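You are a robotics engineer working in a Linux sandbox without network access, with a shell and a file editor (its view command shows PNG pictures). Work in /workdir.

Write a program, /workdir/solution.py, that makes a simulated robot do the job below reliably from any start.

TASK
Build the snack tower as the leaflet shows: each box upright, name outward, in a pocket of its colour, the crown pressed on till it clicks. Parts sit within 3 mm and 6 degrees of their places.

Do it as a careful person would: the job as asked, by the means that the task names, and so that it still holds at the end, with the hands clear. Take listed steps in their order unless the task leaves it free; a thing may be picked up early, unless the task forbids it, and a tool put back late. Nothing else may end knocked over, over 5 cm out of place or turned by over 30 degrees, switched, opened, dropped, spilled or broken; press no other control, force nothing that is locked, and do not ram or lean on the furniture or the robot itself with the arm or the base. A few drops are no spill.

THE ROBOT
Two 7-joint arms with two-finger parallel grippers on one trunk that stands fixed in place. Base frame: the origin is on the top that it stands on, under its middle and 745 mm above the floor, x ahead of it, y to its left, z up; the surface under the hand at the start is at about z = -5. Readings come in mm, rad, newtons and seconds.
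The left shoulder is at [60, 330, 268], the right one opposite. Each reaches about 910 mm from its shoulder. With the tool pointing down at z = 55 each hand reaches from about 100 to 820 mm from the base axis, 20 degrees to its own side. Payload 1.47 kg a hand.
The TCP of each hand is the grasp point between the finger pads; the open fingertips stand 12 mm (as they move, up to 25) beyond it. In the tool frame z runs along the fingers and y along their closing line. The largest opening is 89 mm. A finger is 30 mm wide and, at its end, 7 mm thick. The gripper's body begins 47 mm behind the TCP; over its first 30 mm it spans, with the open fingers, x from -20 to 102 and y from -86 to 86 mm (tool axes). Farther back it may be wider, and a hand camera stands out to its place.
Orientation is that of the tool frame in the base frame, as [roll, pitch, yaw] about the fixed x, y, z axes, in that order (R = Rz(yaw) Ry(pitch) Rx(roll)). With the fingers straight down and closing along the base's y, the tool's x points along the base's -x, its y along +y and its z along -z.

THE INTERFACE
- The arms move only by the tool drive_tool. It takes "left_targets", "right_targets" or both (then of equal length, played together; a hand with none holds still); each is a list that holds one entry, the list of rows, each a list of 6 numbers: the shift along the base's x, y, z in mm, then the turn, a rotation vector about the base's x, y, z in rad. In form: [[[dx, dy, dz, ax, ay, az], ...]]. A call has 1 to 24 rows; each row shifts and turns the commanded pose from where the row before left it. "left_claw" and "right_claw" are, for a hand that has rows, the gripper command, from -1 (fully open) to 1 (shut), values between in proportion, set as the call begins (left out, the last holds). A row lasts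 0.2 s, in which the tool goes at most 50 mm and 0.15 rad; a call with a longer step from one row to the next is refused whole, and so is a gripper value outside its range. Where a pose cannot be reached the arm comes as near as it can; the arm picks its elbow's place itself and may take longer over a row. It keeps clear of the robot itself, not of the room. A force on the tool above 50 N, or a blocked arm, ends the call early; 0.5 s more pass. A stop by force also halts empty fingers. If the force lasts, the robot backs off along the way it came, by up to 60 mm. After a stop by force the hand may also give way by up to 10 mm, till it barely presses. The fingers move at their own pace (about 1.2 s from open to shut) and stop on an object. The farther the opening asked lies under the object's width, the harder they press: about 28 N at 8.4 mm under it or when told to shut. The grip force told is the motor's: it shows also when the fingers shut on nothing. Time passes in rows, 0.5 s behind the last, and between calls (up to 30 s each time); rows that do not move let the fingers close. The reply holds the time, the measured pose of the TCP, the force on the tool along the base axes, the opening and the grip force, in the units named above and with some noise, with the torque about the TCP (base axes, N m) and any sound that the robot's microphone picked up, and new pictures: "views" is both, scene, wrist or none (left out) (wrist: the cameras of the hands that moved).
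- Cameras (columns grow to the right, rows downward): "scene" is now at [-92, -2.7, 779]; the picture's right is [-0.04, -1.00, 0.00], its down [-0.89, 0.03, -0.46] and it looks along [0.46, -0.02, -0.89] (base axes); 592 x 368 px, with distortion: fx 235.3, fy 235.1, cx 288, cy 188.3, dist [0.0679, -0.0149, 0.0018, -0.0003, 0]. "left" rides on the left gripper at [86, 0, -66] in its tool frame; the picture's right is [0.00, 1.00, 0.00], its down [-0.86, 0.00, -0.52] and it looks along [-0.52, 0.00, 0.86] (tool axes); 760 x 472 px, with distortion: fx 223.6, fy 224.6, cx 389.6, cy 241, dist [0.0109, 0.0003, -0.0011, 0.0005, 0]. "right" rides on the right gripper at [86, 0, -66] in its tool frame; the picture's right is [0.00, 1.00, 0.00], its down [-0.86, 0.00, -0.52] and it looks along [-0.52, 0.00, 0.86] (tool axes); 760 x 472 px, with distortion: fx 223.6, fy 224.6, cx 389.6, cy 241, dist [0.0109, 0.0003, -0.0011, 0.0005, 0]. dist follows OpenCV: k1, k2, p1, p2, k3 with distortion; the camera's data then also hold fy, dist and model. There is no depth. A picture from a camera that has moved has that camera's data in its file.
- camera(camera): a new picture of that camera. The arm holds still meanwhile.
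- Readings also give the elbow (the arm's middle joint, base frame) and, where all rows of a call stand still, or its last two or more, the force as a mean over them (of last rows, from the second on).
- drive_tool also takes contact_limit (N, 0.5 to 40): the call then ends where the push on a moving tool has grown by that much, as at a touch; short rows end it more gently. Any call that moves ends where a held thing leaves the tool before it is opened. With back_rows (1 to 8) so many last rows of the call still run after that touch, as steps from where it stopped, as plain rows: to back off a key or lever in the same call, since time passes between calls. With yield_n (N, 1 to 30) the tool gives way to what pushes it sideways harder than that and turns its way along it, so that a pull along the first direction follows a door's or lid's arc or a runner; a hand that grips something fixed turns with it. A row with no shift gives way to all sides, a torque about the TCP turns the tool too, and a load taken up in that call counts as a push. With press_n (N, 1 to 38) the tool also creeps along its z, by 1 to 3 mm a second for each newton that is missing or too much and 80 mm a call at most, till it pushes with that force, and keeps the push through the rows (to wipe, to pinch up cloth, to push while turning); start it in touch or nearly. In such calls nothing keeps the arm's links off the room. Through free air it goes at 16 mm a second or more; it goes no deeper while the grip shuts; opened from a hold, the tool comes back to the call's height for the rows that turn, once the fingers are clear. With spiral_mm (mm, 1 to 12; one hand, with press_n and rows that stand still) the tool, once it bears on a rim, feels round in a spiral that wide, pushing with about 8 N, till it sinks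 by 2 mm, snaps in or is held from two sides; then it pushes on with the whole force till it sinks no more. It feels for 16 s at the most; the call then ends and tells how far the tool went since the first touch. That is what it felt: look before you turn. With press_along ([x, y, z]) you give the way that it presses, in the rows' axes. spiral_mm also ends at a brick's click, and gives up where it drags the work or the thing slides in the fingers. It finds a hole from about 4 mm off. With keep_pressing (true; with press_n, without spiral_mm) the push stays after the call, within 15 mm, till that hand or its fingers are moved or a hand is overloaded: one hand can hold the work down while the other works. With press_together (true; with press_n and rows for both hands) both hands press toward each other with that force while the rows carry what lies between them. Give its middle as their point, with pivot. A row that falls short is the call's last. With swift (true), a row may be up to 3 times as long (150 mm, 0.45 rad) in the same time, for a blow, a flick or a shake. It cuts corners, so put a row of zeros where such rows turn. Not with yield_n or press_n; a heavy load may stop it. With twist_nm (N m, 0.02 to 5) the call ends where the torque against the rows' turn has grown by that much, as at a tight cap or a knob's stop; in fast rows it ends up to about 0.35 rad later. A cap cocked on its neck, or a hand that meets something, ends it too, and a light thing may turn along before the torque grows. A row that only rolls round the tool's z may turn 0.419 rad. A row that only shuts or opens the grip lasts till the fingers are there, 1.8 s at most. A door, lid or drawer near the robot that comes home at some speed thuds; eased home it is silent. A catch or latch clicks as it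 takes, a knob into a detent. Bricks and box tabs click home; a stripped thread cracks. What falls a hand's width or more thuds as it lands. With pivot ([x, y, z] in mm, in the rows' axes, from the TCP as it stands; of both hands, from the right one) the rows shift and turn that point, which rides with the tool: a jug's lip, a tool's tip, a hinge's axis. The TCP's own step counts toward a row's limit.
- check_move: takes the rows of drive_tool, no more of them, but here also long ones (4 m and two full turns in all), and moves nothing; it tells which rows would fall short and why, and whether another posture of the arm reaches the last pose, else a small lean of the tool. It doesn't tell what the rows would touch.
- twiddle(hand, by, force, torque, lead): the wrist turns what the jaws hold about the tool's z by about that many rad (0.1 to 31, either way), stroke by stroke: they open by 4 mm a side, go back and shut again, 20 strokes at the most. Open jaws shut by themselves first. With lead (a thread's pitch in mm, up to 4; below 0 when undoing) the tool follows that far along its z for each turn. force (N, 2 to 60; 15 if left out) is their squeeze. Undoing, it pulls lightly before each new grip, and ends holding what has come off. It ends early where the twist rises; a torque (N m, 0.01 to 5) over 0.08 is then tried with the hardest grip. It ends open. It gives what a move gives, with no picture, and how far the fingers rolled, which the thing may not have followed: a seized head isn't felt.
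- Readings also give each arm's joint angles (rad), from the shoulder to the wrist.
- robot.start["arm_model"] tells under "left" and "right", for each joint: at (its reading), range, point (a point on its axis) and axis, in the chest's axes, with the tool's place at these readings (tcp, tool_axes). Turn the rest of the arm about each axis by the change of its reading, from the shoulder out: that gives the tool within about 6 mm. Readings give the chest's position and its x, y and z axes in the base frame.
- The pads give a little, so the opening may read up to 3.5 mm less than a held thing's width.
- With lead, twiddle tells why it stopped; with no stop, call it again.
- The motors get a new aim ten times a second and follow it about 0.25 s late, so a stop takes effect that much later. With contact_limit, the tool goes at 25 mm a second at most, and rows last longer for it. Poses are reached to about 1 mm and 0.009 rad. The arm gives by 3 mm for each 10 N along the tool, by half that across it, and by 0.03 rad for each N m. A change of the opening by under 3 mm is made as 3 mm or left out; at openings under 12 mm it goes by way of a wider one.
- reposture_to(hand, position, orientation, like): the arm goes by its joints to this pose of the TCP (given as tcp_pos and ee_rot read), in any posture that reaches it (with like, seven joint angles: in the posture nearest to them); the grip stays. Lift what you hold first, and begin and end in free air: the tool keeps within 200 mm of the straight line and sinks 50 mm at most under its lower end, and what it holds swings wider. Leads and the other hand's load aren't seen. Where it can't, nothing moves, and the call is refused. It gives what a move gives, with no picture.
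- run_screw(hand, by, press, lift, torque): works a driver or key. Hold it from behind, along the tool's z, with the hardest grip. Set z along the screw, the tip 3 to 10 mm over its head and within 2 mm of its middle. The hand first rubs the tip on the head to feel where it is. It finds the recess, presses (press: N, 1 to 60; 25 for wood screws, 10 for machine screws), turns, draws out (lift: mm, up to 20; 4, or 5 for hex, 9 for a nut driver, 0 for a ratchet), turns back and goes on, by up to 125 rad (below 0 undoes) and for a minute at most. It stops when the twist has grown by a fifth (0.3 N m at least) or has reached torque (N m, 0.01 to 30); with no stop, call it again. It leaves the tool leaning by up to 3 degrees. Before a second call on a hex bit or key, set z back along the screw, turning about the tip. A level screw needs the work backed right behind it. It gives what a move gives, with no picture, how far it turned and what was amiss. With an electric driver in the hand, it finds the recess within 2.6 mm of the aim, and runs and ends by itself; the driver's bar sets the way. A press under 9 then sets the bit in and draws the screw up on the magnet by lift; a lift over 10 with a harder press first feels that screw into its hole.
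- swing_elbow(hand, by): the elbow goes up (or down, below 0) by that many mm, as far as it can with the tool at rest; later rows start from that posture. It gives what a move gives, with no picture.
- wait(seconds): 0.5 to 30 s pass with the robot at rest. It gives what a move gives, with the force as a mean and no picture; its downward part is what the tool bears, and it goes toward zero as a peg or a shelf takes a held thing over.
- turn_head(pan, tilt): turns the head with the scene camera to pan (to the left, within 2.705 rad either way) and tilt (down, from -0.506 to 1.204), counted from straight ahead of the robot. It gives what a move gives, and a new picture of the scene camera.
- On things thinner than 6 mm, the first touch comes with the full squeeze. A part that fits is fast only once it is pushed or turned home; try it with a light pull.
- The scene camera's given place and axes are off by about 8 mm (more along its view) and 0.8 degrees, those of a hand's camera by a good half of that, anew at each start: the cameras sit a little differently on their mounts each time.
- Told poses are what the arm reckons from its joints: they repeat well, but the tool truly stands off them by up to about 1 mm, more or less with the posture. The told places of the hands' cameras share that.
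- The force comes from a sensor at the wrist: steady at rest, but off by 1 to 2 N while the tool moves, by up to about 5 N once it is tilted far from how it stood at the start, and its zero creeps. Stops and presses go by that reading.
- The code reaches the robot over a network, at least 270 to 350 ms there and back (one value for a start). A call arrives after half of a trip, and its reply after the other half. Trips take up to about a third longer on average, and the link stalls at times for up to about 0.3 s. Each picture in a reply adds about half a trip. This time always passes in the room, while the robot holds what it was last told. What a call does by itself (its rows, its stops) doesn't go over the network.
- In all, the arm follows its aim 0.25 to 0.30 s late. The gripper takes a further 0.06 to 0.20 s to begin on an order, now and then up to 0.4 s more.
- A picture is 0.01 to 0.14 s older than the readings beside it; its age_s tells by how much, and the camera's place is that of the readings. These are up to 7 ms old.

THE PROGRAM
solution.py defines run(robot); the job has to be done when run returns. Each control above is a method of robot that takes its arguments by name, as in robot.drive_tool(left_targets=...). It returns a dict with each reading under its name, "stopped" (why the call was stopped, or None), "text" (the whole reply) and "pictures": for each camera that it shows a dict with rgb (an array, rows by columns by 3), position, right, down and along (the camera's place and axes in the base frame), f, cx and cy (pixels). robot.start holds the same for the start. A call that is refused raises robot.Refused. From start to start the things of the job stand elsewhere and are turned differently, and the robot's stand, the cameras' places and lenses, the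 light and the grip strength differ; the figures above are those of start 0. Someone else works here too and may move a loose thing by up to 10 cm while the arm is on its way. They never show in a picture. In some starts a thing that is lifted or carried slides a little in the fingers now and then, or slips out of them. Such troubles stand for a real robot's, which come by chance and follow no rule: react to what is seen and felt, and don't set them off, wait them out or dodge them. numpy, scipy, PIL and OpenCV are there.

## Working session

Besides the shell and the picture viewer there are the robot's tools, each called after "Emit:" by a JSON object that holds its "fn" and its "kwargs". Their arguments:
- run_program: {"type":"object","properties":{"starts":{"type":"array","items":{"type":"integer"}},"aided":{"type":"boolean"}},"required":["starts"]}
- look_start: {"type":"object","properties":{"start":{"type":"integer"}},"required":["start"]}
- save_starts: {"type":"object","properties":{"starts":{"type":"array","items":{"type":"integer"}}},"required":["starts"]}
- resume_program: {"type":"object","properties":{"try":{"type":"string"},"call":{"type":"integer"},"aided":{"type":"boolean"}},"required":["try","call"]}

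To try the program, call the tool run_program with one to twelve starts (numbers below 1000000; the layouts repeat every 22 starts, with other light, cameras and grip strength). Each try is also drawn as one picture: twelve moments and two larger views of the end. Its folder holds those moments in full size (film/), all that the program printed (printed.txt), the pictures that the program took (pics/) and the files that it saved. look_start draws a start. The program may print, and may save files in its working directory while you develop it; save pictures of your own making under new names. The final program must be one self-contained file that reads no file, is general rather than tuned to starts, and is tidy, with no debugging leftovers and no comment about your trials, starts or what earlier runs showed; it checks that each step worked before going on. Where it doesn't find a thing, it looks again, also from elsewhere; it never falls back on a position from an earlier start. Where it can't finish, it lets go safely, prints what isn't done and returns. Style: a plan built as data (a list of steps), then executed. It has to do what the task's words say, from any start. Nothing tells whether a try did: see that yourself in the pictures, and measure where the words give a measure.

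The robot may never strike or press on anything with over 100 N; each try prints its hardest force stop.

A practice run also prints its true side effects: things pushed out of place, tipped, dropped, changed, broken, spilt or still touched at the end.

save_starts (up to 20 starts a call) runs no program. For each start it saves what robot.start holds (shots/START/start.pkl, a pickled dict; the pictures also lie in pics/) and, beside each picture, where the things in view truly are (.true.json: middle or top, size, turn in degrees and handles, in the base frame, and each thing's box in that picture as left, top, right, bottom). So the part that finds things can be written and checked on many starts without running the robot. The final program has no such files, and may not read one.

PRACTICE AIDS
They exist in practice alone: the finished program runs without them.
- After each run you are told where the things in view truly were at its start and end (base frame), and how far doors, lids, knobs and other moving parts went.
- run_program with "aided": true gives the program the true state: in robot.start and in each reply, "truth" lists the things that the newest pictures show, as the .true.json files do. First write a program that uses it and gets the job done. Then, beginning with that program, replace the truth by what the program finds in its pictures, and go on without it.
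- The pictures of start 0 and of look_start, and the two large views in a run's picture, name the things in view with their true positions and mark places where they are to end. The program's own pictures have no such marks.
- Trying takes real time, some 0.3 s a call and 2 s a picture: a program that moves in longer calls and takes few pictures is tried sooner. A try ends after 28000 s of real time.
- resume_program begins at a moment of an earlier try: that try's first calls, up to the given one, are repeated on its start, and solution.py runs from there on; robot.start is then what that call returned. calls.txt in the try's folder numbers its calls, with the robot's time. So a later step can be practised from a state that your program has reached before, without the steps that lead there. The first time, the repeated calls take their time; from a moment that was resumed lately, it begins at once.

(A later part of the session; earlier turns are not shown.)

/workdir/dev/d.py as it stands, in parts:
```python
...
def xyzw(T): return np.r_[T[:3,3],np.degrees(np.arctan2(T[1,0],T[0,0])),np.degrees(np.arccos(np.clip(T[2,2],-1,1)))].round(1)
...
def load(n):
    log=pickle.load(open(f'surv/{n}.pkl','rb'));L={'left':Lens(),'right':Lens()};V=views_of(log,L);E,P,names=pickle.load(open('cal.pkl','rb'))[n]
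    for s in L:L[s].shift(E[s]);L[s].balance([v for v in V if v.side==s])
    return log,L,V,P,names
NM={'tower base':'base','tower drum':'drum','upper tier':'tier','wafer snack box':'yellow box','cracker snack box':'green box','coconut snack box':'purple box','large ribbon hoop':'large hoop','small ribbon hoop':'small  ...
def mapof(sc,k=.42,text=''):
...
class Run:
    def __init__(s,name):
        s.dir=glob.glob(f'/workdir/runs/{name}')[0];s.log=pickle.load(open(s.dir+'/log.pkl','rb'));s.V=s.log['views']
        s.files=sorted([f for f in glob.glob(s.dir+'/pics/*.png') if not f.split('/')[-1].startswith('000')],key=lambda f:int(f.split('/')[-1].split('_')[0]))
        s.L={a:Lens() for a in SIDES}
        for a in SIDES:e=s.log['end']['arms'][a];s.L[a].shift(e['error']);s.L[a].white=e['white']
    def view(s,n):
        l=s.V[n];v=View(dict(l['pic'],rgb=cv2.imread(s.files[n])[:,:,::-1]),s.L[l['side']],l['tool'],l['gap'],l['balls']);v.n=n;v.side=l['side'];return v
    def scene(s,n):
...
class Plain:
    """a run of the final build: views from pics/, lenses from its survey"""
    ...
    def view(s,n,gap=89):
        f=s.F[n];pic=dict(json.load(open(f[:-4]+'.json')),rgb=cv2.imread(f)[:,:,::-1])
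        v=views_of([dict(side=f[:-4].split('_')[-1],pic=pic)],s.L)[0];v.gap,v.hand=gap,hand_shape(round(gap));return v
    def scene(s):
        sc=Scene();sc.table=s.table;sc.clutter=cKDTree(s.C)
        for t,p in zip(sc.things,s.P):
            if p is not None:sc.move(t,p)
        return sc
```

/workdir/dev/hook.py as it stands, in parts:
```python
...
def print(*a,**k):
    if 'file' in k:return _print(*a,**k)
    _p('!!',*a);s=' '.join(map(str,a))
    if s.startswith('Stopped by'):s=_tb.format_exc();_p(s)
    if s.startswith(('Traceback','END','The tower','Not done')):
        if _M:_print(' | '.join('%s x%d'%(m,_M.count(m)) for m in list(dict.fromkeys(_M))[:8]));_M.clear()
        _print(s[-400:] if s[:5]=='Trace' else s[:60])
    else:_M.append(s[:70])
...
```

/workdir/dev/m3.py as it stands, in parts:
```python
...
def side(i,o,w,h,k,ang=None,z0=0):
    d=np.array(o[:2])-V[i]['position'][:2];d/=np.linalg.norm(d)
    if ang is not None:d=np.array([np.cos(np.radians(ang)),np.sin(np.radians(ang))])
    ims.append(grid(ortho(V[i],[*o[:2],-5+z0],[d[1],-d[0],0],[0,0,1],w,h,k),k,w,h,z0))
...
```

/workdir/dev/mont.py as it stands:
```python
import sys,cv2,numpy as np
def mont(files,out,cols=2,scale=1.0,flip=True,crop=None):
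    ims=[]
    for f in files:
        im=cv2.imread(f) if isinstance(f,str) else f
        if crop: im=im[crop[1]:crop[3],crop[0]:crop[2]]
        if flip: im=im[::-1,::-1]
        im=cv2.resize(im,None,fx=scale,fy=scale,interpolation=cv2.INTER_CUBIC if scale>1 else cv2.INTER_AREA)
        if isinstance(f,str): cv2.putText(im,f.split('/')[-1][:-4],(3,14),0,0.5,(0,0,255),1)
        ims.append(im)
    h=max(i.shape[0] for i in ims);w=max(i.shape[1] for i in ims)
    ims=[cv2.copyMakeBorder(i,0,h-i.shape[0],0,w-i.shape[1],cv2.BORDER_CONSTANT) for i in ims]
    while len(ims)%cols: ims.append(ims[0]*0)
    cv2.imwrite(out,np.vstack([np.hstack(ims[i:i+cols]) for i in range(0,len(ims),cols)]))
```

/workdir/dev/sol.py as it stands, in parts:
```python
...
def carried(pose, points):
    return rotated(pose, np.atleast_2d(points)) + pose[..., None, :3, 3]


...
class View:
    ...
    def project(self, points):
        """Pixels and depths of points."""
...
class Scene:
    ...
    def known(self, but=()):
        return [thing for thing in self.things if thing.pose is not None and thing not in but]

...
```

View /tmp/a.png

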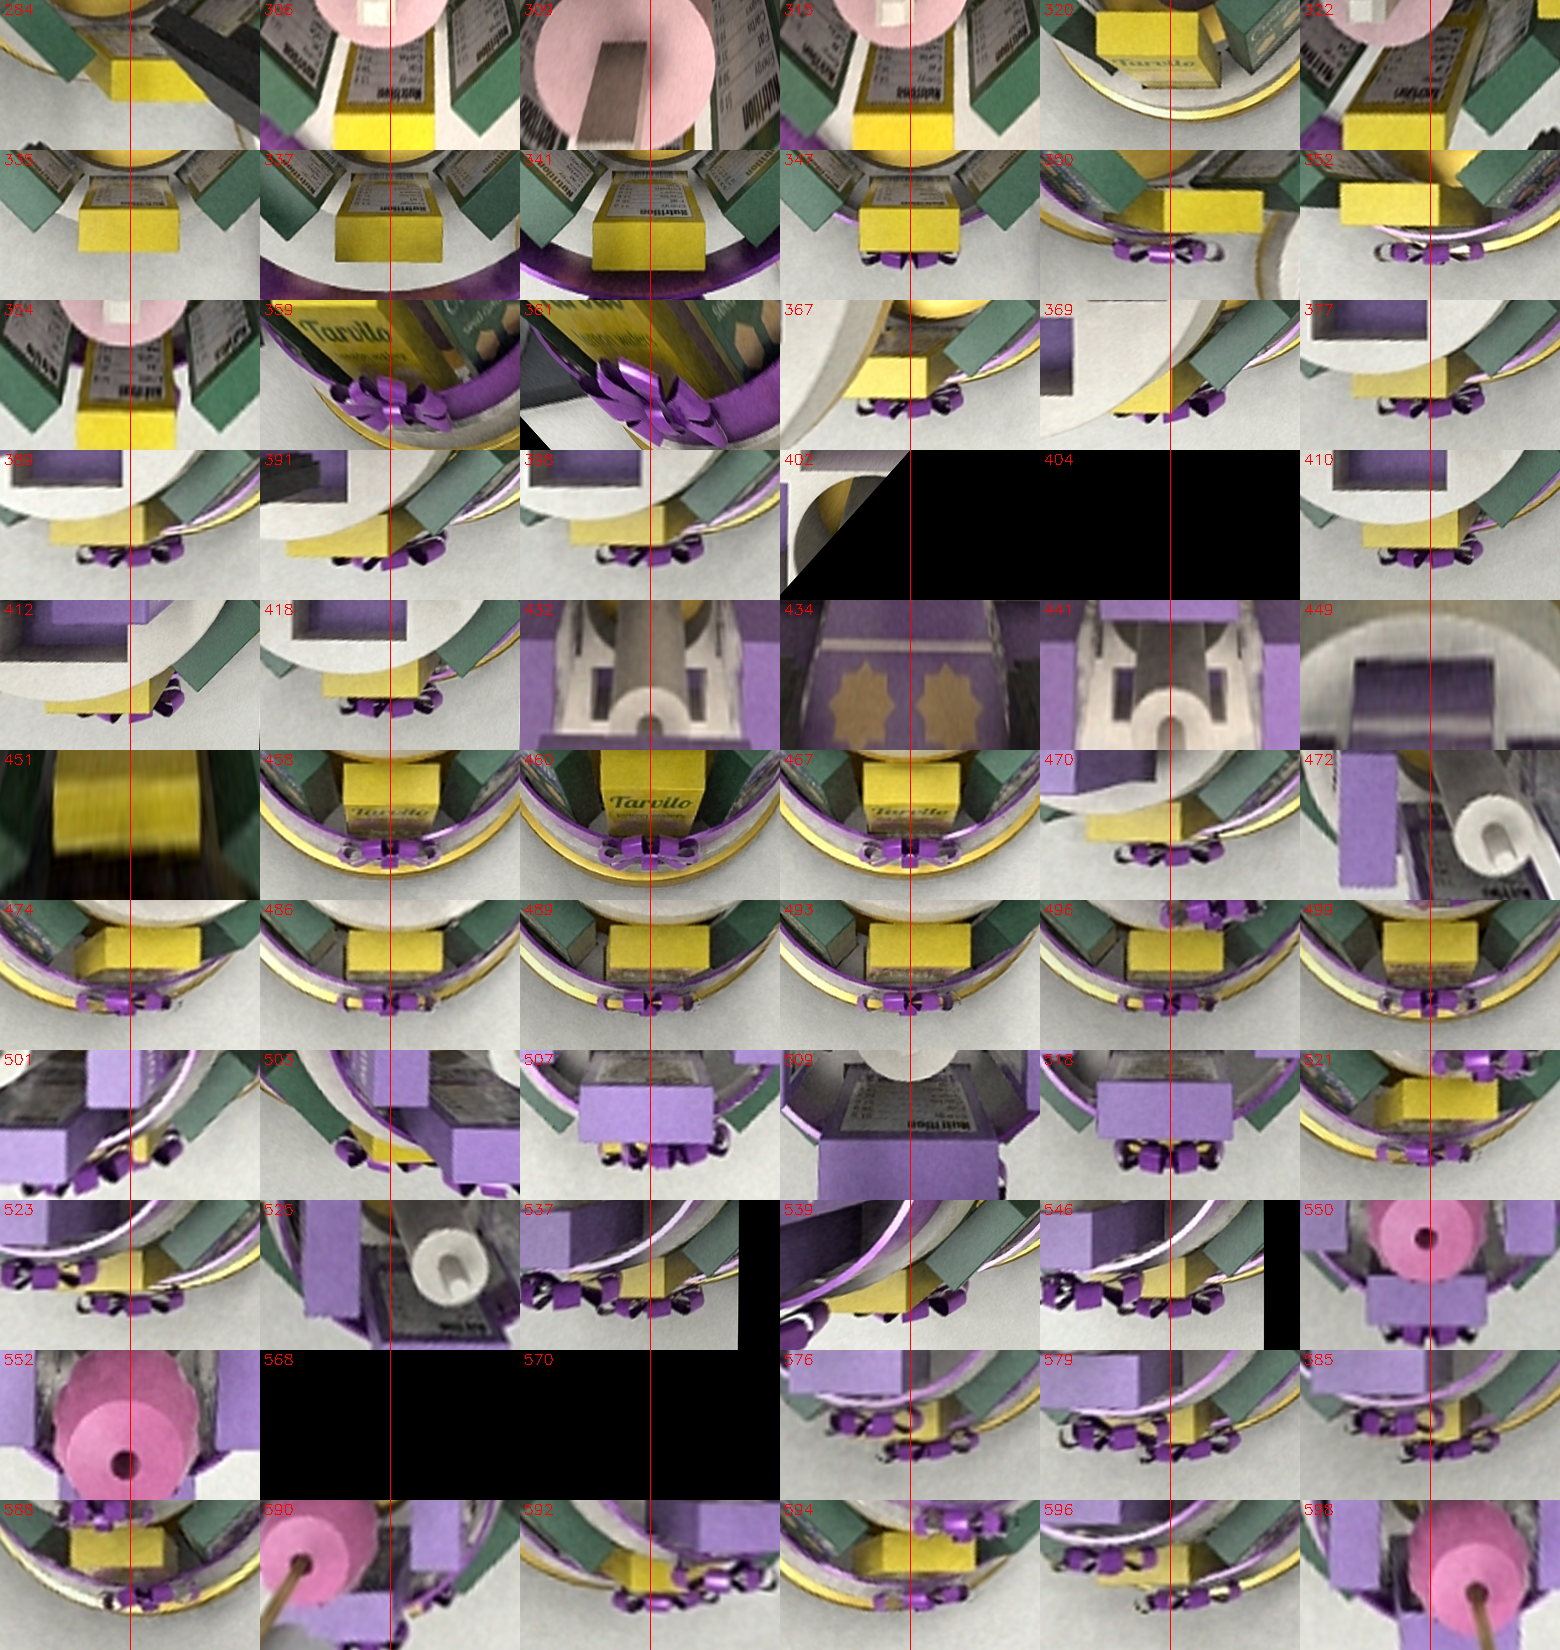

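```bash
cd /workdir/dev; export OMP_NUM_THREADS=1; sed -n '544,590p' ../runs/043_start227/calls.txt | tr '\n' ';'; echo; cat > t134.py <<'EOF'
from d import *
for d in sorted(glob.glob('/workdir/runs/03[3-7]_*')+glob.glob('/workdir/runs/041_*')):
    try:L=pickle.load(open(d+'/log.pkl','rb'))
    except Exception as e:continue
    last=None;o=[];first=None
    for n,v in enumerate(L['views']):
        if v['state']['done']<8:continue
        T={x['name']:x for x in v['truth']}
        if 'large ribbon hoop' not in T or 'tower base' not in T:continue
        h,b=T['large ribbon hoop'],T['tower base']
        cur=np.r_[np.subtract(h['centre'],b['centre'])[:2],(h['yaw']-b['yaw']+45)%90-45]
        if first is None:first=last=cur
        if abs(cur-last).max()>1.3:o.append(f"{n}/{v['state']['done']}{v['by'][:5]}:{(cur-last).round(1)}");last=cur
    if first is not None and (o or abs(cur[2])>2):print(d.split('/')[-1],first[2].round(1),cur[2].round(1),' '.join(o))
EOF
python t134.py
```

```text
544 1169.9 s drive_tool;545 1174.3 s reposture_to;
033_start68 0.0 0.0 136/15appro:[1. 3. 0.]
033_start71 1.0 0.0 127/9let_g:[ 0.  2. -1.]
034_start82 0.0 0.0 108/9let_g:[2. 1. 0.]
034_start87 0.0 0.0 112/9sight:[0. 2. 0.]
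035_start88 0.0 0.0 82/8view_:[-1.  2.  0.]
037_start114 -1.0 1.0 117/9let_g:[1. 2. 2.]
037_start123 0.0 0.0 140/9let_g:[0. 2. 0.]
```

```bash
cd /workdir/dev; export OMP_NUM_THREADS=1; timeout 570 python fin2.py 043
```

```text
212 True large 1.5 z-0.7 tilt0 yaw0 | small 0.7 z0.1 tilt0 yaw0 | crown 0.4 z0.1 tilt0 yaw0 | toppe 0.7 z-0.3 tilt2 yaw0
/workdir/runs/043_start213 NOT BUILT
214 True large 0.8 z-0.3 tilt0 yaw-1 | small 1.8 z0.7 tilt0 yaw-1 | crown 0.4 z-0.0 tilt0 yaw0 | toppe 0.1 z-0.1 tilt3 yaw-0
215 True large 2.1 z-0.4 tilt0 yaw1 | small 0.6 z0.5 tilt0 yaw0 | crown 0.2 z-0.0 tilt0 yaw-0 | toppe 0.6 z-0.9 tilt2 yaw1
216 True large 0.3 z-0.0 tilt0 yaw-1 | small 1.3 z0.6 tilt0 yaw-0 | crown 0.4 z0.1 tilt0 yaw0 | toppe 0.3 z-0.5 tilt3 yaw0
217 True large 0.4 z-0.5 tilt0 yaw-0 | small 0.9 z0.6 tilt0 yaw2 | crown 0.5 z0.1 tilt0 yaw-0 | toppe 0.1 z-0.4 tilt3 yaw1
218 True large 0.6 z0.4 tilt0 yaw1 | small 1.9 z0.4 tilt0 yaw1 | crown 0.4 z-0.2 tilt0 yaw0 | toppe 0.4 z-0.3 tilt3 yaw-0
219 True large 0.3 z1.2 tilt0 yaw-1 | small 1.4 z0.9 tilt0 yaw1 | crown 0.5 z-0.2 tilt0 yaw0 | toppe 0.3 z-0.5 tilt2 yaw0
220 True large 1.0 z2.0 tilt0 yaw-0 | small 0.9 z0.6 tilt0 yaw0 | crown 0.5 z-0.1 tilt0 yaw0 | toppe 0.4 z-0.5 tilt3 yaw-0
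221 True large 1.1 z0.7 tilt0 yaw-2 | small 1.5 z1.0 tilt0 yaw-0 | crown 0.2 z-0.1 tilt0 yaw-0 | toppe 0.1 z-0.6 tilt2 yaw0
226 True large 0.9 z0.8 tilt0 yaw-0 | small 0.4 z0.3 tilt0 yaw0 | crown 0.3 z-0.1 tilt0 yaw0 | toppe 0.1 z-0.3 tilt3 yaw-0
227 True large 1.2 z-0.8 tilt0 yaw7 | small 1.1 z0.4 tilt0 yaw-0 | crown 0.2 z-0.1 tilt0 yaw-0 | toppe 0.4 z-0.1 tilt3 yaw0
```

```bash
cd /workdir; grep -A22 "STEP.*fit crown" runs/033_start68/trace.txt | cut -c1-190; for r in 033_start71:127 034_start82:108 037_start114:117 037_start123:140; do echo $r; grep -B4 -m1 "\[${r#*:}\]" runs/${r%:*}/trace.txt | cut -c1-170; done
```

```text
STEP call 461 t995 fit crown
MOVE call 461 t995 crown right 0 c1 w38 g0 lean 0/0 [ 226.4 -716.2   -7.4] [ 390.3 -300.8  156.8]
   track crown [126] OK m1.77 q1.05 s1.14 w1064 n55 [ 0.3 -0.3 -0.  -0.   0.  -0. ]
   track crown [127] OK m1.77 q1.06 s1.14 w1050 n55 [ 0.1  0.1 -0.2 -0.   0.   0. ]
   feel (5,) False [ 0.   0.1 -0.5  0.2 -0.3 -0. ] [0.  0.2 0.3]
   held gap 35.6 F 22.0 [ 0.1  0.  -0.3  0.   0.   0. ]
   track crown [128] OK m1.67 q1.06 s1.03 w908 n55 [ 0.2 -0.1  1.  -0.2 -1.2 -0.1]
   track tier [128] OK m1.39 q0.82 s0.89 w4281 n648 [-0.4 -0.2  0.7  0.   0.   0. ] off [ 0.1  0.6 -1.5  0.  -0.3  1.2]
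   feel (5,) False [-0.   0.3  0.2  0.2  0.1  0.1] [0.  0.1 0.3]
   track crown [129] OK m1.76 q1.09 s1.11 w898 n55 [ 0.1 -0.   0.4 -0.1  0.1 -0.1]
   track tier [129] OK m1.37 q0.81 s0.89 w4582 n480 [ 0.1  0.4 -0.2  0.  -0.  -0.3] off [ 0.2  0.3 -1.2  0.  -0.3  1.5]
   feel (1.2, 3) True [ 0.7  1.   4.6  0.2  0.  -0.3] [0.  0.2 0.3]
   track crown [130] OK m1.76 q1.09 s1.11 w906 n55 [-0.1  0.   0.1  0.1 -0.   0.1]
   track tier [130] OK m1.35 q0.73 s0.91 w4753 n480 [ 0.  -0.1  0.1 -0.   0.   0. ] off [ 0.2  0.3 -1.3  0.  -0.3  1.4]
   feel (1.2, 3) True [ 0.3  0.8  4.7  0.2 -0.1  0.1] [-0.1  0.   0.7]
   track crown [131] OK m1.76 q1.09 s1.11 w906 n55 [-0.2  0.  -0.1  0.1 -0.2  0.1]
   track tier [131] OK m1.40 q0.80 s0.92 w4560 n479 [ 0.1  0.2 -0.2  0.   0.  -0. ] off [ 0.3  0.2 -1.1  0.  -0.3  1.5]
   feel (1.2, 3) True [ 0.7  0.8  4.7 -0.1  0.1 -0. ] [0.1 0.3 0.7]
   track crown [132] OK m1.76 q1.09 s1.11 w903 n55 [-0.2  0.1  0.1  0.1 -0.   0.1]
   track tier [132] OK m1.43 q0.86 s0.91 w4995 n481 [-0.2 -0.   0.1 -0.   0.   0.1] off [ 0.1  0.2 -1.2  0.  -0.3  1.4]
   feel (1.2, 3) False [ 0.3  0.9  0.2 -0.   0.  -0.1] [ 0.4 -0.2  0.5]
   feel (2, 4) True [ 0.9  0.8  5.8 -0.   0.  -0.1] [-0.1 -0.4  1.2]
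   track tier [133] OK m1.36 q0.81 s0.88 w4020 n533 [ 0.  -0.2  0.1 -0.  -0.   0.2] off [ 0.1  0.4 -1.3  0.  -0.3  1.1]
033_start71:127
   track purple box [126] OK m1.84 q1.02 s1.23 w2179 n53 [-0.6  0.   0.   0.  -0.5  0. ]
   track tier [126] OK m1.38 q0.86 s0.86 w1239 n92 [-0.1  0.2  0.   0.  -0.   0.1] off [-0.3 -1.2 -0.3  0.   0.  -0.8]
   feel (1.2, 3) False [ 0.5 -0.4  0.  -0.2  0.3  0.1] [1.1 0.2 0.7]
   feel (2, 4) True [ 0.6 -0.2  4.  -0.2 -0.1  0.2] [-0.2 -0.7  1.1]
   track tier [127] OK m1.46 q1.03 s0.84 w2609 n341 [-0.2 -0.1  2.5 -0.2  0.  -0.8] off [-0.4 -2.  -2.7  0.   0.   0. ]
034_start82:108
   track purple box [107] OK m1.91 q1.19 s1.20 w684 n32 [-0.  -0.  -0.2 -0.   0.2 -0. ]
   track tier [107] OK m1.36 q0.85 s0.85 w3427 n406 [-0.2  0.2 -0.8 -0.1  0.  -0.2] off [ 0.5  0.  -0.8  0.   0.   0.5]
   feel (1.2, 3) False [-0.4  1.  -0.1  0.1  0.1 -0. ] [ 0.8 -0.2 -0.3]
   feel (2, 4) True [-0.   0.5  3.8 -0.4 -0.3 -0.5] [0.8 0.1 0.9]
   track tier [108] OK m1.52 q0.93 s0.96 w3324 n416 [-0.2 -0.   0.7  0.   0.   0. ] off [ 0.1  0.1 -1.4  0.   0.   0.5]
037_start114:117
   track purple box [116] OK m1.85 q1.02 s1.24 w857 n39 [-0.7 -0.   0.2  0.  -0.1 -0. ]
   track tier [116] OK m1.50 q1.04 s0.88 w3152 n398 [ 0.1  0.5  0.2 -0.   0.   0.1] off [ 0.4 -0.9 -1.   0.   0.   0.5]
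   feel (1.2, 3) False [-0.3  0.4  0.9 -0.4  0.2  0.3] [1.  0.3 0.1]
   feel (2, 4) True [ 0.3  0.5  4.3 -0.   0.4  0.1] [-0.1  0.4  0.6]
   track tier [117] OK m1.59 q1.00 s0.99 w2894 n377 [-0.4 -0.4  0.  -0.   0.  -0. ] off [-0.1 -0.5 -1.   0.   0.   0.5]
037_start123:140
   track purple box [139] OK m1.83 q1.15 s1.14 w937 n38 [-0.2  0.   0.9 -0.   0.9  0. ]
   track tier [139] OK m1.61 q1.01 s1.00 w2410 n394 [ 0.3 -0.1  0.1  0.   0.  -0.1] off [ 0.6  0.7 -0.6  0.   0.   0.2]
   feel (1.2, 3) False [ 0.3 -0.  -1.   0.2  0.   0.2] [-1.   0.8  0.7]
   feel (2, 4) True [ 0.7  0.2  3.9 -0.3  0.1  0.2] [-0.9  0.8  1.2]
   track tier [140] OK m1.50 q0.96 s0.93 w2243 n333 [-0.1 -0.4  0.  -0.  -0.  -0.8] off [ 0.7  0.3 -0.6  0.   0.   1. ]
```

View /tmp/a.png

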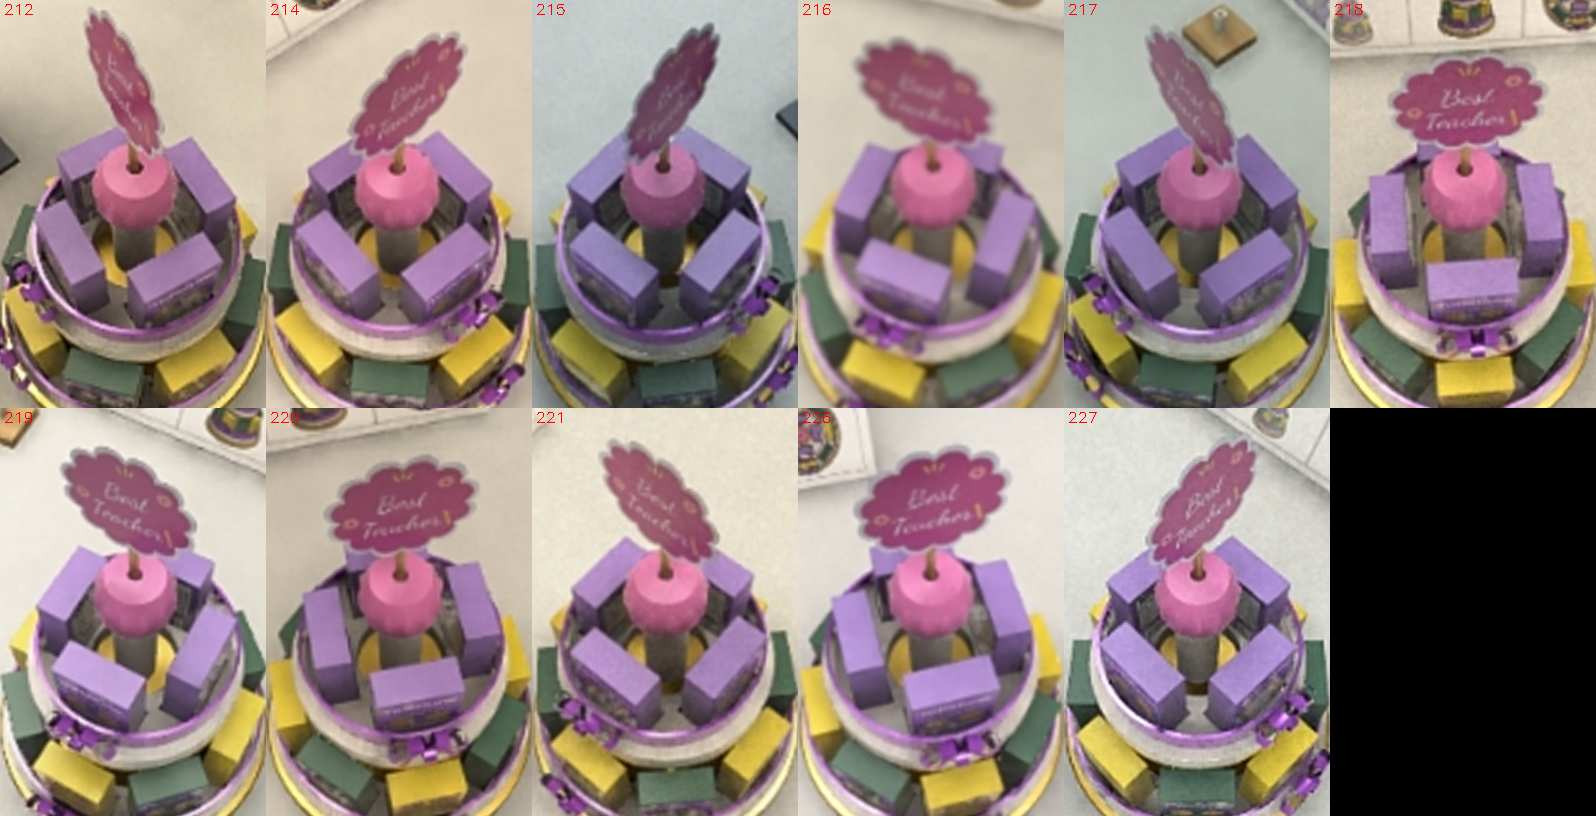

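```bash
cd /workdir/dev; export OMP_NUM_THREADS=1; cat > t135.py <<'EOF'
from d import *
R=Plain('043_start213');sc=R.scene()
print([(t.name,xyzw(t.pose)) for t in sc.known() if 'box' not in t.name])
for n in R.N:
    if n>500 and n<800:v=R.view(n);print(n,v.side[0],xyzw(v.tool).round(),end=' | ')
EOF
python t135.py
```

```text
[('base', array([328.6, -87. ,  -3.6, 101.8,   0. ])), ('tier', array([ 520.6, -247.7,   -3.3,   95.8,    0. ])), ('large hoop', array([ 224. , -330.4,   -3.4,   95.4,    0. ])), ('small hoop', array([ 585.8, -387.2,   -3.8,  -74.9,    0. ])), ('drum', array([498. ,  59. ,  -3.6, -71.7,   0. ])), ('crown', array([ 257.1, -460. ,   -4.2,  -80.1,    0. ])), ('holder', array([477.1, 187. ,  -4. ,  70.4,   0. ])), ('topper', array([ 478. ,  187.2,    8. , -110. ,    2.4]))]
503 r [ 374. -116.  300. -123.  180.] | 506 r [ 284.  -91.  285. -174.  180.] | 508 r [ 357. -124.  284.  -54.  180.] | 510 r [349. -44. 285.  66. 180.] | 518 l [ 266. -112.  264.   22.  180.] | 520 l [ 266. -112.  184.   21.  180.] | 528 l [261. -99. 260.  12. 180.] | 533 r [ 316. -131.  285. -106.  180.] | 535 r [375. -76. 285.  14. 180.] | 537 r [297. -53. 285. 134. 180.] | 541 r [ 261. -460.  143.   -5.  165.] | 543 r [ 260. -460.   63.   -5.  165.] | 550 r [329. -83. 308. 102. 165.] | 552 r [329. -83. 210. 102. 165.] | 558 r [329. -83. 309. 102. 165.] | 562 r [330. -87. 336. 101. 180.] | 564 r [329. -87. 256. 101. 180.] | 578 r [474. 188. 206.  70. 178.] | 580 r [474. 188. 134.  70. 178.] | 587 r [329. -87. 374. 101. 180.] | 589 r [329. -85. 281. 101. 179.] | 594 r [329. -85. 281. 101. 180.] | 598 r [329. -85. 281. 101. 179.] | 603 r [330. -84. 280. 101. 179.] | 608 r [327. -85. 281. 101. 179.] | 613 r [329. -86. 280. 102. 179.] | 618 r [329. -83. 281. 102. 179.] | 624 r [330.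 -86. 281. 101. 180.] | 629 r [327. -83. 281. 102. 179.] | 634 r [328. -86. 281. 102. 180.] | 639 r [330. -82. 281. 102. 178.] | 644 r [331. -84. 281. 101. 179.] | 649 r [325. -84. 281. 102. 178.] | 654 r [329. -86. 282. 101. 178.] | 662 r [475. 189. 206.  70. 179.] | 665 r [475. 190. 114.  70. 179.] | 670 r [476. 190. 220.  70. 177.] | 677 l [ 468.  142.  154. -101.  180.] | 679 l [443. 219. 154. 138. 180.] | 684 l [506. 227. 142. -99. 147.] | 686 l [ 505.  227.   62. -100.  146.] | 694 l [ 348. -312.  142. -144.  147.] | 696 l [ 346. -313.   47. -144.  146.] | 701 l [ 346. -312.  140. -144.  146.] | 705 l [ 352. -307.  138. -146.  127.] | 707 l [ 350. -307.   56. -149.  131.] | 713 r [ 332. -376.  140.  -70.  180.] | 715 r [ 345. -297.  140.   50.  180.] | 717 r [ 269. -325.  140.  170.  180.] | 725 l [ 353. -306.  138. -150.  126.] | 727 l [ 352. -306.   56. -150.  128.] | 733 r [ 309. -288.  140.  101.  180.] | 735 r [ 282. -364.  140. -139.  180.] | 737 r [ 361. -349.  141.  -19.  180.] | 745 l [ 352. -306.  138. -152.  126.] | 747 l [ 350. -306.   56. -154.  130.] | 754 r [ 279. -305.  140.  143.  180.] | 756 r [ 310. -379.  140.  -97.  180.] | 759 r [ 359. -314.  140.   23.  180.] | 766 l [ 351. -305.  139. -154.  127.] | 768 l [ 350. -306.   55. -155.  129.] | 774 r [ 350. -367.  139.  -45.  180.] | 776 r [ 329. -290.  140.   75.  180.] | 778 r [ 272. -346.  140. -165.  180.] | 784 l [ 353. -306.  138. -152.  127.] | 786 l [ 350. -306.   57. -154.  129.] | 794 r [ 359. -314.  141.   26.  180.] | 796 r [ 278. -308.  141.  146.  180.] | 798 r [ 313. -380.  141.  -94.  180.] | 
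```

View /workdir/runs/043_start213/film.png

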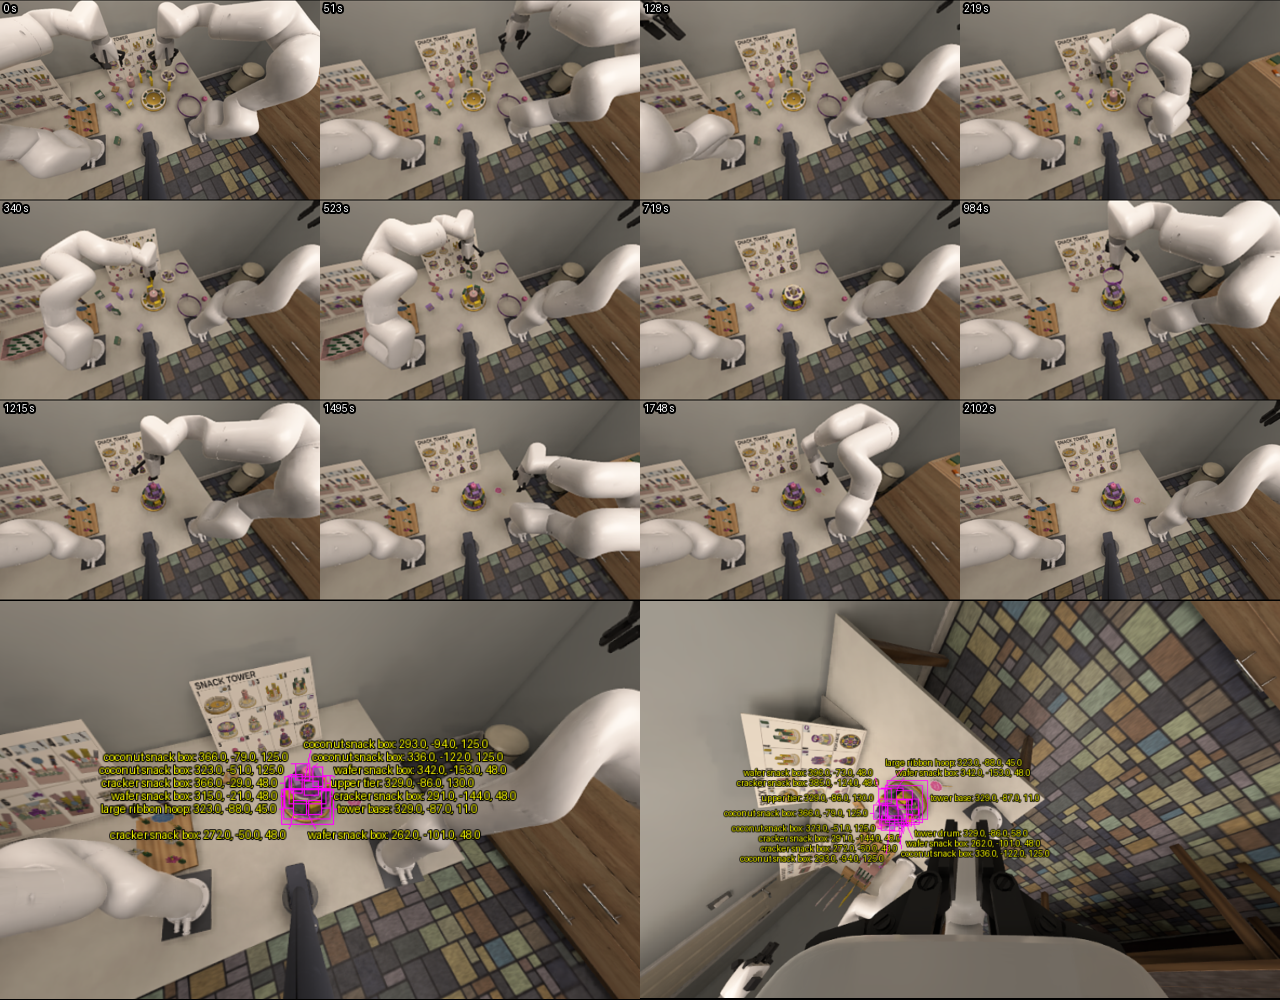

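```bash
cd /workdir/dev; export OMP_NUM_THREADS=1; grep -n "def topper_shape" -A32 ../src/20_shapes.py; grep -n "def crown_shape" -A14 ../src/20_shapes.py; cat > t136.py <<'EOF'
from d import *
R=Plain('043_start213');ims=[]
for n in (580,587,589,594,598,603,608,613,618,624,629,634,639,644,649,654,662,665):
    v=R.view(n,5);c=v.project(carried(v.tool,np.array([[0,0,55.]])))[0][0]
    k=3.5;M=np.array([[-k,0,130+k*c[0]],[0,-k,200+k*c[1]]]);im=cv2.warpAffine(v.rgb[:,:,::-1].copy(),M,(260,400),flags=cv2.INTER_CUBIC);cv2.putText(im,str(n),(3,14),0,.5,(0,0,255),1);ims.append(im)
mont(ims,'/tmp/a.png',cols=6,flip=False)
EOF
python t136.py
```

```text
245:def topper_shape():
246-    """A stick, its tip at the origin, with a sign of twelve lobes in front of it."""
247-    shape = Shape(pitch=3)
248-    shape.rod(2, 0, 75, STRAW)
249-    for height in (0, 75):
250-        shape.circle(2, height)
251-    centre = 69.5 * Z - 2.5 * Y
252-    disc = lattice(np.arange(-26, 27, 4), [0], np.arange(-26, 27, 4))
253-    shape.add_patches(centre + disc[length(disc) < 24], -16 * Y, MAGENTA)
254-    shape.add_patches(centre + disc[length(disc) < 27], 16 * Y, PALE)
255-    for lobe in 2 * np.pi * spread(12, 1):
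256-        axes = turn(1, lobe + np.array([-0.7, 0, 0.7]))
257-        for radius, facing in ((6.8, Y), (4.8, Y), (6.8, -Y)):
258-            points = centre + 20.7 * turn(1, lobe)[:, 0] + radius * axes[..., 0]
259-            shape.add_edges(points, axes[..., 2], averted=facing + 0.12 * Z)
260-    for wide, high in ((24, 11), (19, 19), (11, 24)):
261-        shape.blocks.append((centre - (wide, 0.8, high), centre + (wide, 0.8, high)))
262-    return shape
263-
264-
265-def tip_reach(gap):
266-    """How far the fingertips stand beyond the TCP."""
267-    return np.interp(gap, (0, 15, 30, 45, 60, 75, 89), (25, 25.6, 25.3, 24, 21.6, 17.6, 12))
268-
269-
270-@lru_cache(maxsize=None)
271-def hand_shape(gap):
272-    shape, tip, half = Shape(), tip_reach(gap), gap / 2
273-    shape.blocks.append(((-30, -54, -160), (27, 54, -47)))
274-    for side in (-1, 1):
275-        for inner, outer, back, front in ((0, 7, 10, 0), (0, 13, 50, 10), (0, 30, 70, 44),
276-                                          (-8, 52, 95, 56)):
277-            y0, y1 = sorted((side * (half + inner), side * (half + outer)))
228:def crown_shape():
229-    shape = Shape()
230-    shape.lathe([(5, 0), (16, 0), (18, 6), (19.3, 14), (18, 22), (14, 28.6), (3.2, 30.7)], MAGENTA)
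231-    for ring in ((3.2, 30.7), (14, 28.6), (4.6, 0, 0, -1), (16, 0, 0, -1)):
232-        shape.circle(*ring)
233-    shape.rounds += [(18, 5, 22, False), (14, 0, 28.6, False)]
234-    return shape
235-
236-
237-def holder_shape():
238-    shape = Shape()
239-    shape.block((-25, -25, 0), (25, 25, 12), WOOD)
240-    shape.block((-4.5, -4.5, 12), (4.5, 4.5, 32), ANY, edged=False)
241-    shape.lathe([(52, 0), (44, 0)], BARE)
242-    return shape
```

View /tmp/a.png

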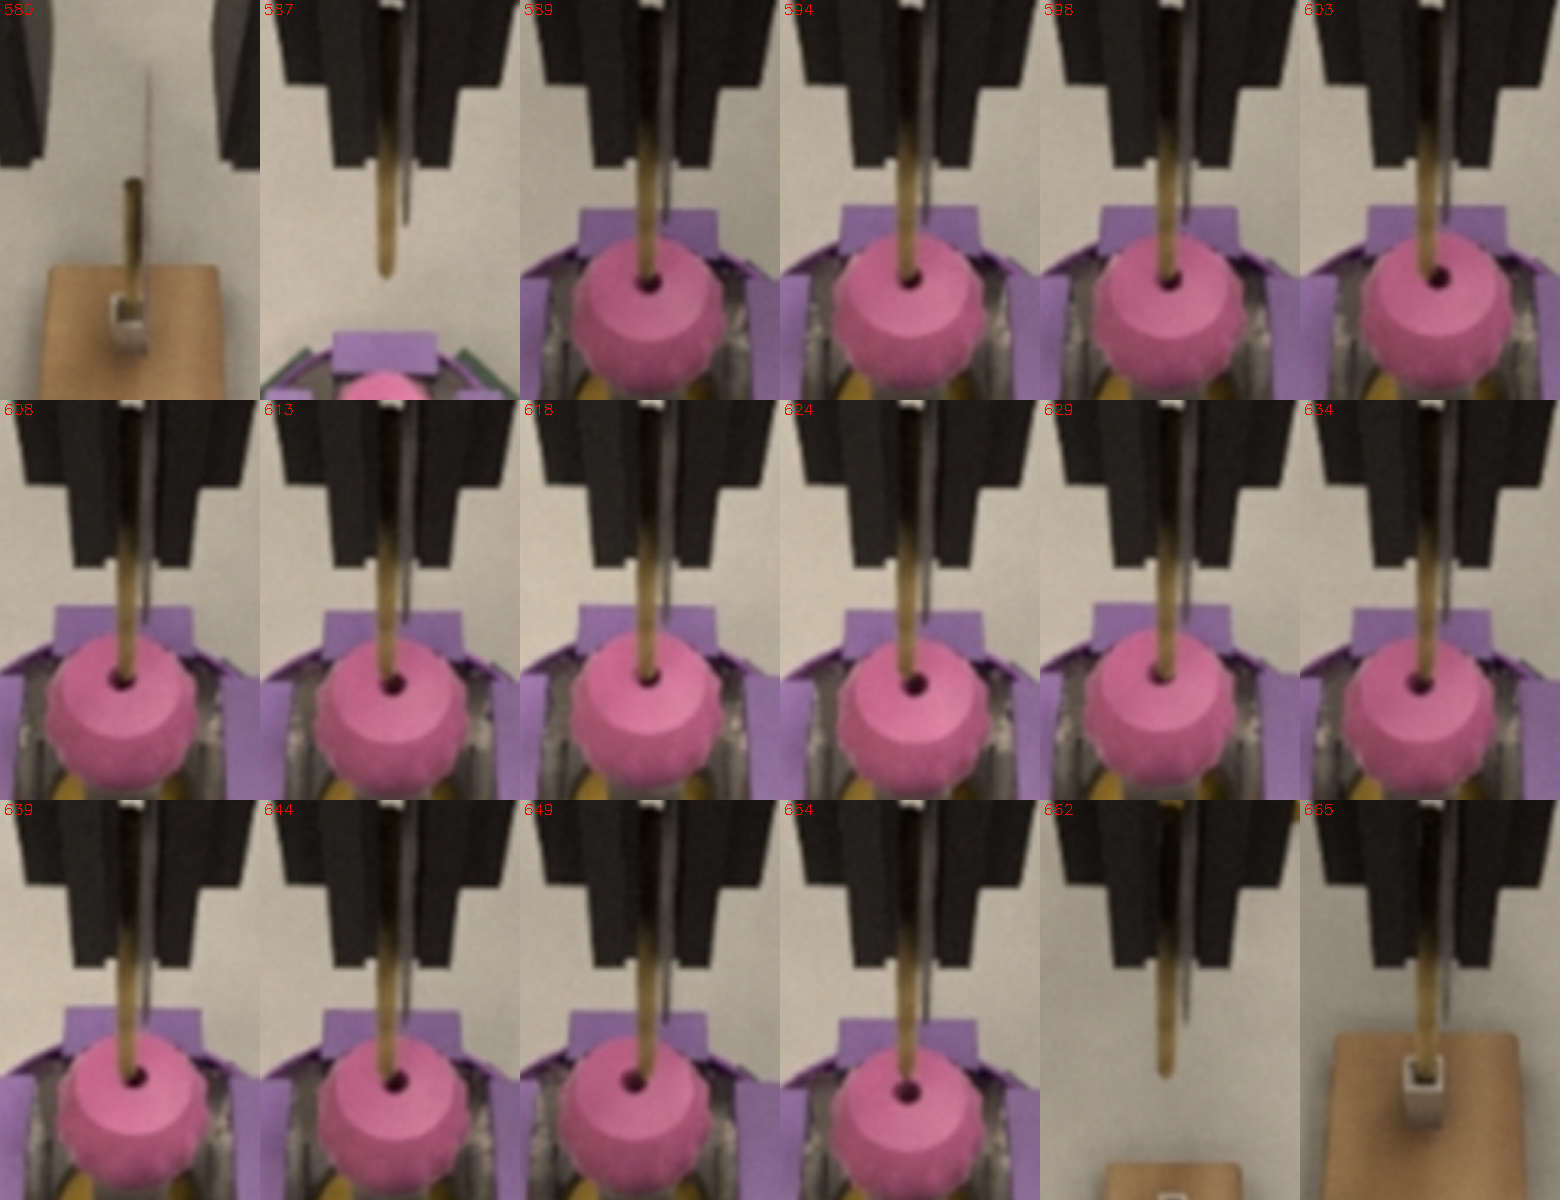

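```bash
cd /workdir/dev; export OMP_NUM_THREADS=1; cat hook.py; python - <<'EOF'
import json
print(json.load(open('/workdir/runs/043_start213/pics/589_right.json')))
EOF
sed -n '528,612p' ../runs/043_start213/calls.txt | awk '{printf "%s:%s%s ",$1,$2,substr($4,1,1)}'; echo; sed -n '520,545p' ../runs/043_start227/calls.txt | awk '{printf "%s:%s%s ",$1,$2,substr($4,1,1)}'
```

```text
# ---- dev hooks
import pickle as _pk, time as _tm, traceback as _tb, sys as _sys
np.set_printoptions(suppress=True, precision=1, linewidth=170)
_LOG=[];_B=[];_F=[]
def _p(*a):
    if not _F:_F.append(open('trace.txt','w'))
    print(*a,file=_F[0],flush=True)
_print=print
_M=[]
def print(*a,**k):
    if 'file' in k:return _print(*a,**k)
    _p('!!',*a);s=' '.join(map(str,a))
    if s.startswith('Stopped by'):s=_tb.format_exc();_p(s)
    if s.startswith(('Traceback','END','The tower','Not done')):
        if _M:_print(' | '.join('%s x%d'%(m,_M.count(m)) for m in list(dict.fromkeys(_M))[:8]));_M.clear()
        _print(s[-400:] if s[:5]=='Trace' else s[:60])
    else:_M.append(s[:70])
def _tw(a,b,axes=np.eye(4)):
    t=twist_between(a,b);R=axes[:3,:3];return np.r_[t[:3]@R,t[3:]@R/DEG].round(1)
def _state():
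    b=_B[0];sc=b.scene;ix=lambda t:None if t is None else sc.things.index(t)
    return dict(table=sc.table,things=[dict(vars(t),kind=None,shape=None,parent=ix(t.parent),seat=t.seat and (PLAN.index(t.seat.step),t.seat.turned)) for t in sc.things],
      arms={s:dict(error=a.lens.error,white=a.lens.white,load=ix(a.load),held=a.held,way_out=a.way_out) for s,a in b.rig.arms.items()},call=_N[0],done=len(b.done))
_N=[0]
def _wrap(cls,name,after=None,before=None):
    f=getattr(cls,name)
    def g(*a,**k):
        c=before(*a,**k) if before else None
        try:r=f(*a,**k)
        except OutOfReach as e:
            if name=='call':_N[0]-=1;_p('   REFUSED',_N[0],str(e)[-50:],k.get('hand'),np.round(k.get('position',0)),np.round(k.get('like',0),2).tolist(),'from',a[0].arms[k.get('hand','left')].joints.round(2).tolist())
            raise
        if after:after(r,c,*a,**k)
        return r
    setattr(cls,name,g)
def _call(r,c,s,control,**k):
    if r.get('stopped') and 'changed by as much' not in r['stopped'] or r.get('heard'):_p('   call',_N[0],control,r.get('stopped'),r.get('heard'))
    if 'spiral_mm' in k:_p('   SPIRAL',_N[0],[l for l in r['text'].split('\n') if not l.startswith(('left_','right_','chest','head','time','left j','right j'))][:3])
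    if control=='reposture_to' and abs(s.arms[k['hand']].joints-k['like']).max()>.25:_p('   POSTURE',_N[0],np.round(k['like'],2).tolist(),s.arms[k['hand']].joints.round(2).tolist())
def _count(*a,**k):_N[0]+=1
_wrap(Rig,'call',_call,_count)
def _look(v,c,a):
    pic=a.rig.reply['pictures'][a.side]
    _LOG.append(dict(side=a.side,pic={k:x for k,x in pic.items() if k!='rgb'},tool=v.tool,gap=a.gap,balls=v.balls,state=_state(),truth=a.rig.reply.get('truth'),by=_sys._getframe(2).f_code.co_name));v.n=len(_LOG)-1
_wrap(Arm,'look',_look)
def _track(r,c,s,t,views,*a,**k):
    f=max(_J,key=lambda f:f.merit) if r and np.allclose(_J[-1].pose,t.pose) else _J[0];_LOG[views[-1].n].setdefault('tracked',[]).append((s.things.index(t),c,f.pose))
    if len(views)<8 or not r:_p('   track',t.name,[v.n for v in views],'OK' if r else 'LOST','m%.2f q%.2f s%.2f w%d n%d'%(f.merit,f.quality,f.support,f.weight,f.count),_tw(c,t.pose if r else f.pose,views[-1].tool),*(['off',_tw(s.seat_pose(t.seat),t.pose,s.seat_pose(t.seat))] if t.seat else []))
_wrap(Scene,'track',_track,lambda s,t,*a,**k:(_J.clear(),t.pose)[1])
_J=[]
_wrap(Scene,'judge',lambda r,*a,**k:_J.append(r))
def _carry(s,m,*a):
    if m:
        ln=lambda s:round(np.degrees(np.arccos(-s.tool[2,2].clip(-1,1))))
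        _p('MOVE call %d t%d %s %s %s c%.0f w%d g%d lean %d/%d'%(_N[0],s.rig.reply['time'],m.source.thing.name,m.side,m.goal.seat.turned if m.goal.seat else 'RELAY',m.cost,m.grip.width,m.grip.cost,ln(m.pick),ln(m.place)),m.source.pose[:3,3],m.goal.pose[:3,3]);_ST[_N[0]]=_state()
_ST={}
_wrap(Builder,'carry',None,_carry);_wrap(Builder,'slide',None,_carry)
_wrap(Builder,'take',lambda r,c,s,a,m:_p('   held gap %.1f F %.1f'%(a.gap,a.reading('grasp_force')),_tw(inverse(m.grip.tool),a.held)))
_wrap(Arm,'feel',lambda r,c,a,p,*x,**k:_p('   feel',x,r,_tw(p,a.tool),a.reading('ft_force')))
_wrap(Builder,'__init__',lambda r,c,s,*a:_B.insert(0,s))
_do=Builder.do
def _do2(b,step):
    R=globals().get('RESUME')
    if R:
        L=_pk.loads(R[0]);st=L['states'][R[1]]
        if not b.done:
            sc=b.scene;sc.table=st['table'];sc.clutter=cKDTree(L['clutter']);sc.table_spots=np.c_[L['spots'][:,:2].astype(float),np.full(len(L['spots']),sc.table)];_N[0]=R[1]
            for t,d in zip(sc.things,st['things']):
                for k,x in d.items():
                    if k=='parent':t.parent=None if x is None else sc.things[x]
                    elif k=='seat':t.seat=x and Seat(PLAN[x[0]],x[1])
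                    elif k not in('kind','shape'):setattr(t,k,x)
            [sc.fence_in(t,75) for t in sc.known()]
            for s,a in b.rig.arms.items():a.lens.shift(st['arms'][s]['error']);a.lens.white=st['arms'][s]['white']
        if len(b.done)<st['done']:b.done.append(step);return True
    _p('STEP call %d t%d'%(_N[0],b.rig.reply['time']),step.action,step.part);_ST[_N[0]]=_state()
    return _do(b,step)
Builder.do=_do2
_run=run
def run(robot):
    t0=_tm.time()
    try:_run(robot)
    except Exception:print(_tb.format_exc())
    finally:
        sc=_B[0].scene
        _pk.dump(dict(views=_LOG,states=_ST,end=_state(),clutter=sc.clutter.data,spots=sc.table_spots),open('log.pkl','wb'))
        print('END real %d cpu %d sim %d calls %d pics %d'%(_tm.time()-t0,_tm.process_time(),_B[0].rig.reply['time'],_N[0],len(_LOG)))
{'position': [311.8, 1.1, 344.8], 'right': [0.9803, 0.1976, -0.0014], 'down': [0.1682, -0.8304, 0.5312], 'along': [0.1038, -0.521, -0.8472], 'f': 223.6, 'cx': 389.6, 'cy': 241.0, 'fy': 224.6, 'dist': [0.0109, 0.0003, -0.0011, 0.0005, 0], 'model': 'radial', 'age_s': 0.037}
528:1147.4d 529:1150.3d 530:1152.2d 531:1154.3d 532:1156.6r 533:1156.9c 534:1158.0d 535:1162.9d 536:1164.0d 537:1165.3d 538:1168.2d 539:1169.9d 540:1171.0d 541:1172.0d 542:1175.1d 543:1176.7d 544:1177.7d 545:1178.8d 546:1180.2d 547:1183.0d 548:1184.7d 549:1185.7d 550:1186.8d 551:1188.1d 552:1190.8d 553:1192.3d 554:1193.5d 555:1194.5d 556:1195.8d 557:1198.5d 558:1200.1d 559:1201.2d 560:1202.3d 561:1203.6d 562:1206.4d 563:1208.1d 564:1209.3d 565:1210.3d 566:1211.7d 567:1214.6d 568:1216.2d 569:1217.3d 570:1218.4d 571:1219.7d 572:1222.6d 573:1224.2d 574:1225.3d 575:1226.3d 576:1227.6d 577:1230.4d 578:1232.1d 579:1233.1d 580:1234.2d 581:1235.5d 582:1238.2d 583:1239.8d 584:1240.9d 585:1242.0d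 586:1243.3d 587:1246.2d 588:1248.0d 589:1249.0d 590:1250.0d 591:1251.4d 592:1254.2d 593:1255.9d 594:1256.9d 595:1258.0d 596:1259.4d 597:1262.2d 598:1263.9d 599:1265.0d 600:1266.1d 601:1267.5d 602:1270.3d 603:1272.0d 604:1273.1d 605:1275.0d 606:1277.4r 607:1277.8c 608:1279.0d 609:1283.9d 610:1285.1d 611:1286.4d 612:1288.7d 
520:1117.4d 521:1121.3r 522:1121.7c 523:1122.8d 524:1127.8d 525:1128.8d 526:1130.2d 527:1133.1d 528:1136.0d 529:1137.5d 530:1139.6d 531:1140.7d 532:1143.1r 533:1145.2d 534:1146.4d 535:1149.8r 536:1150.9d 537:1156.3r 538:1157.4d 539:1159.8r 540:1160.9d 541:1164.3r 542:1165.4d 543:1168.8r 544:1169.9d 545:1174.3r 
```

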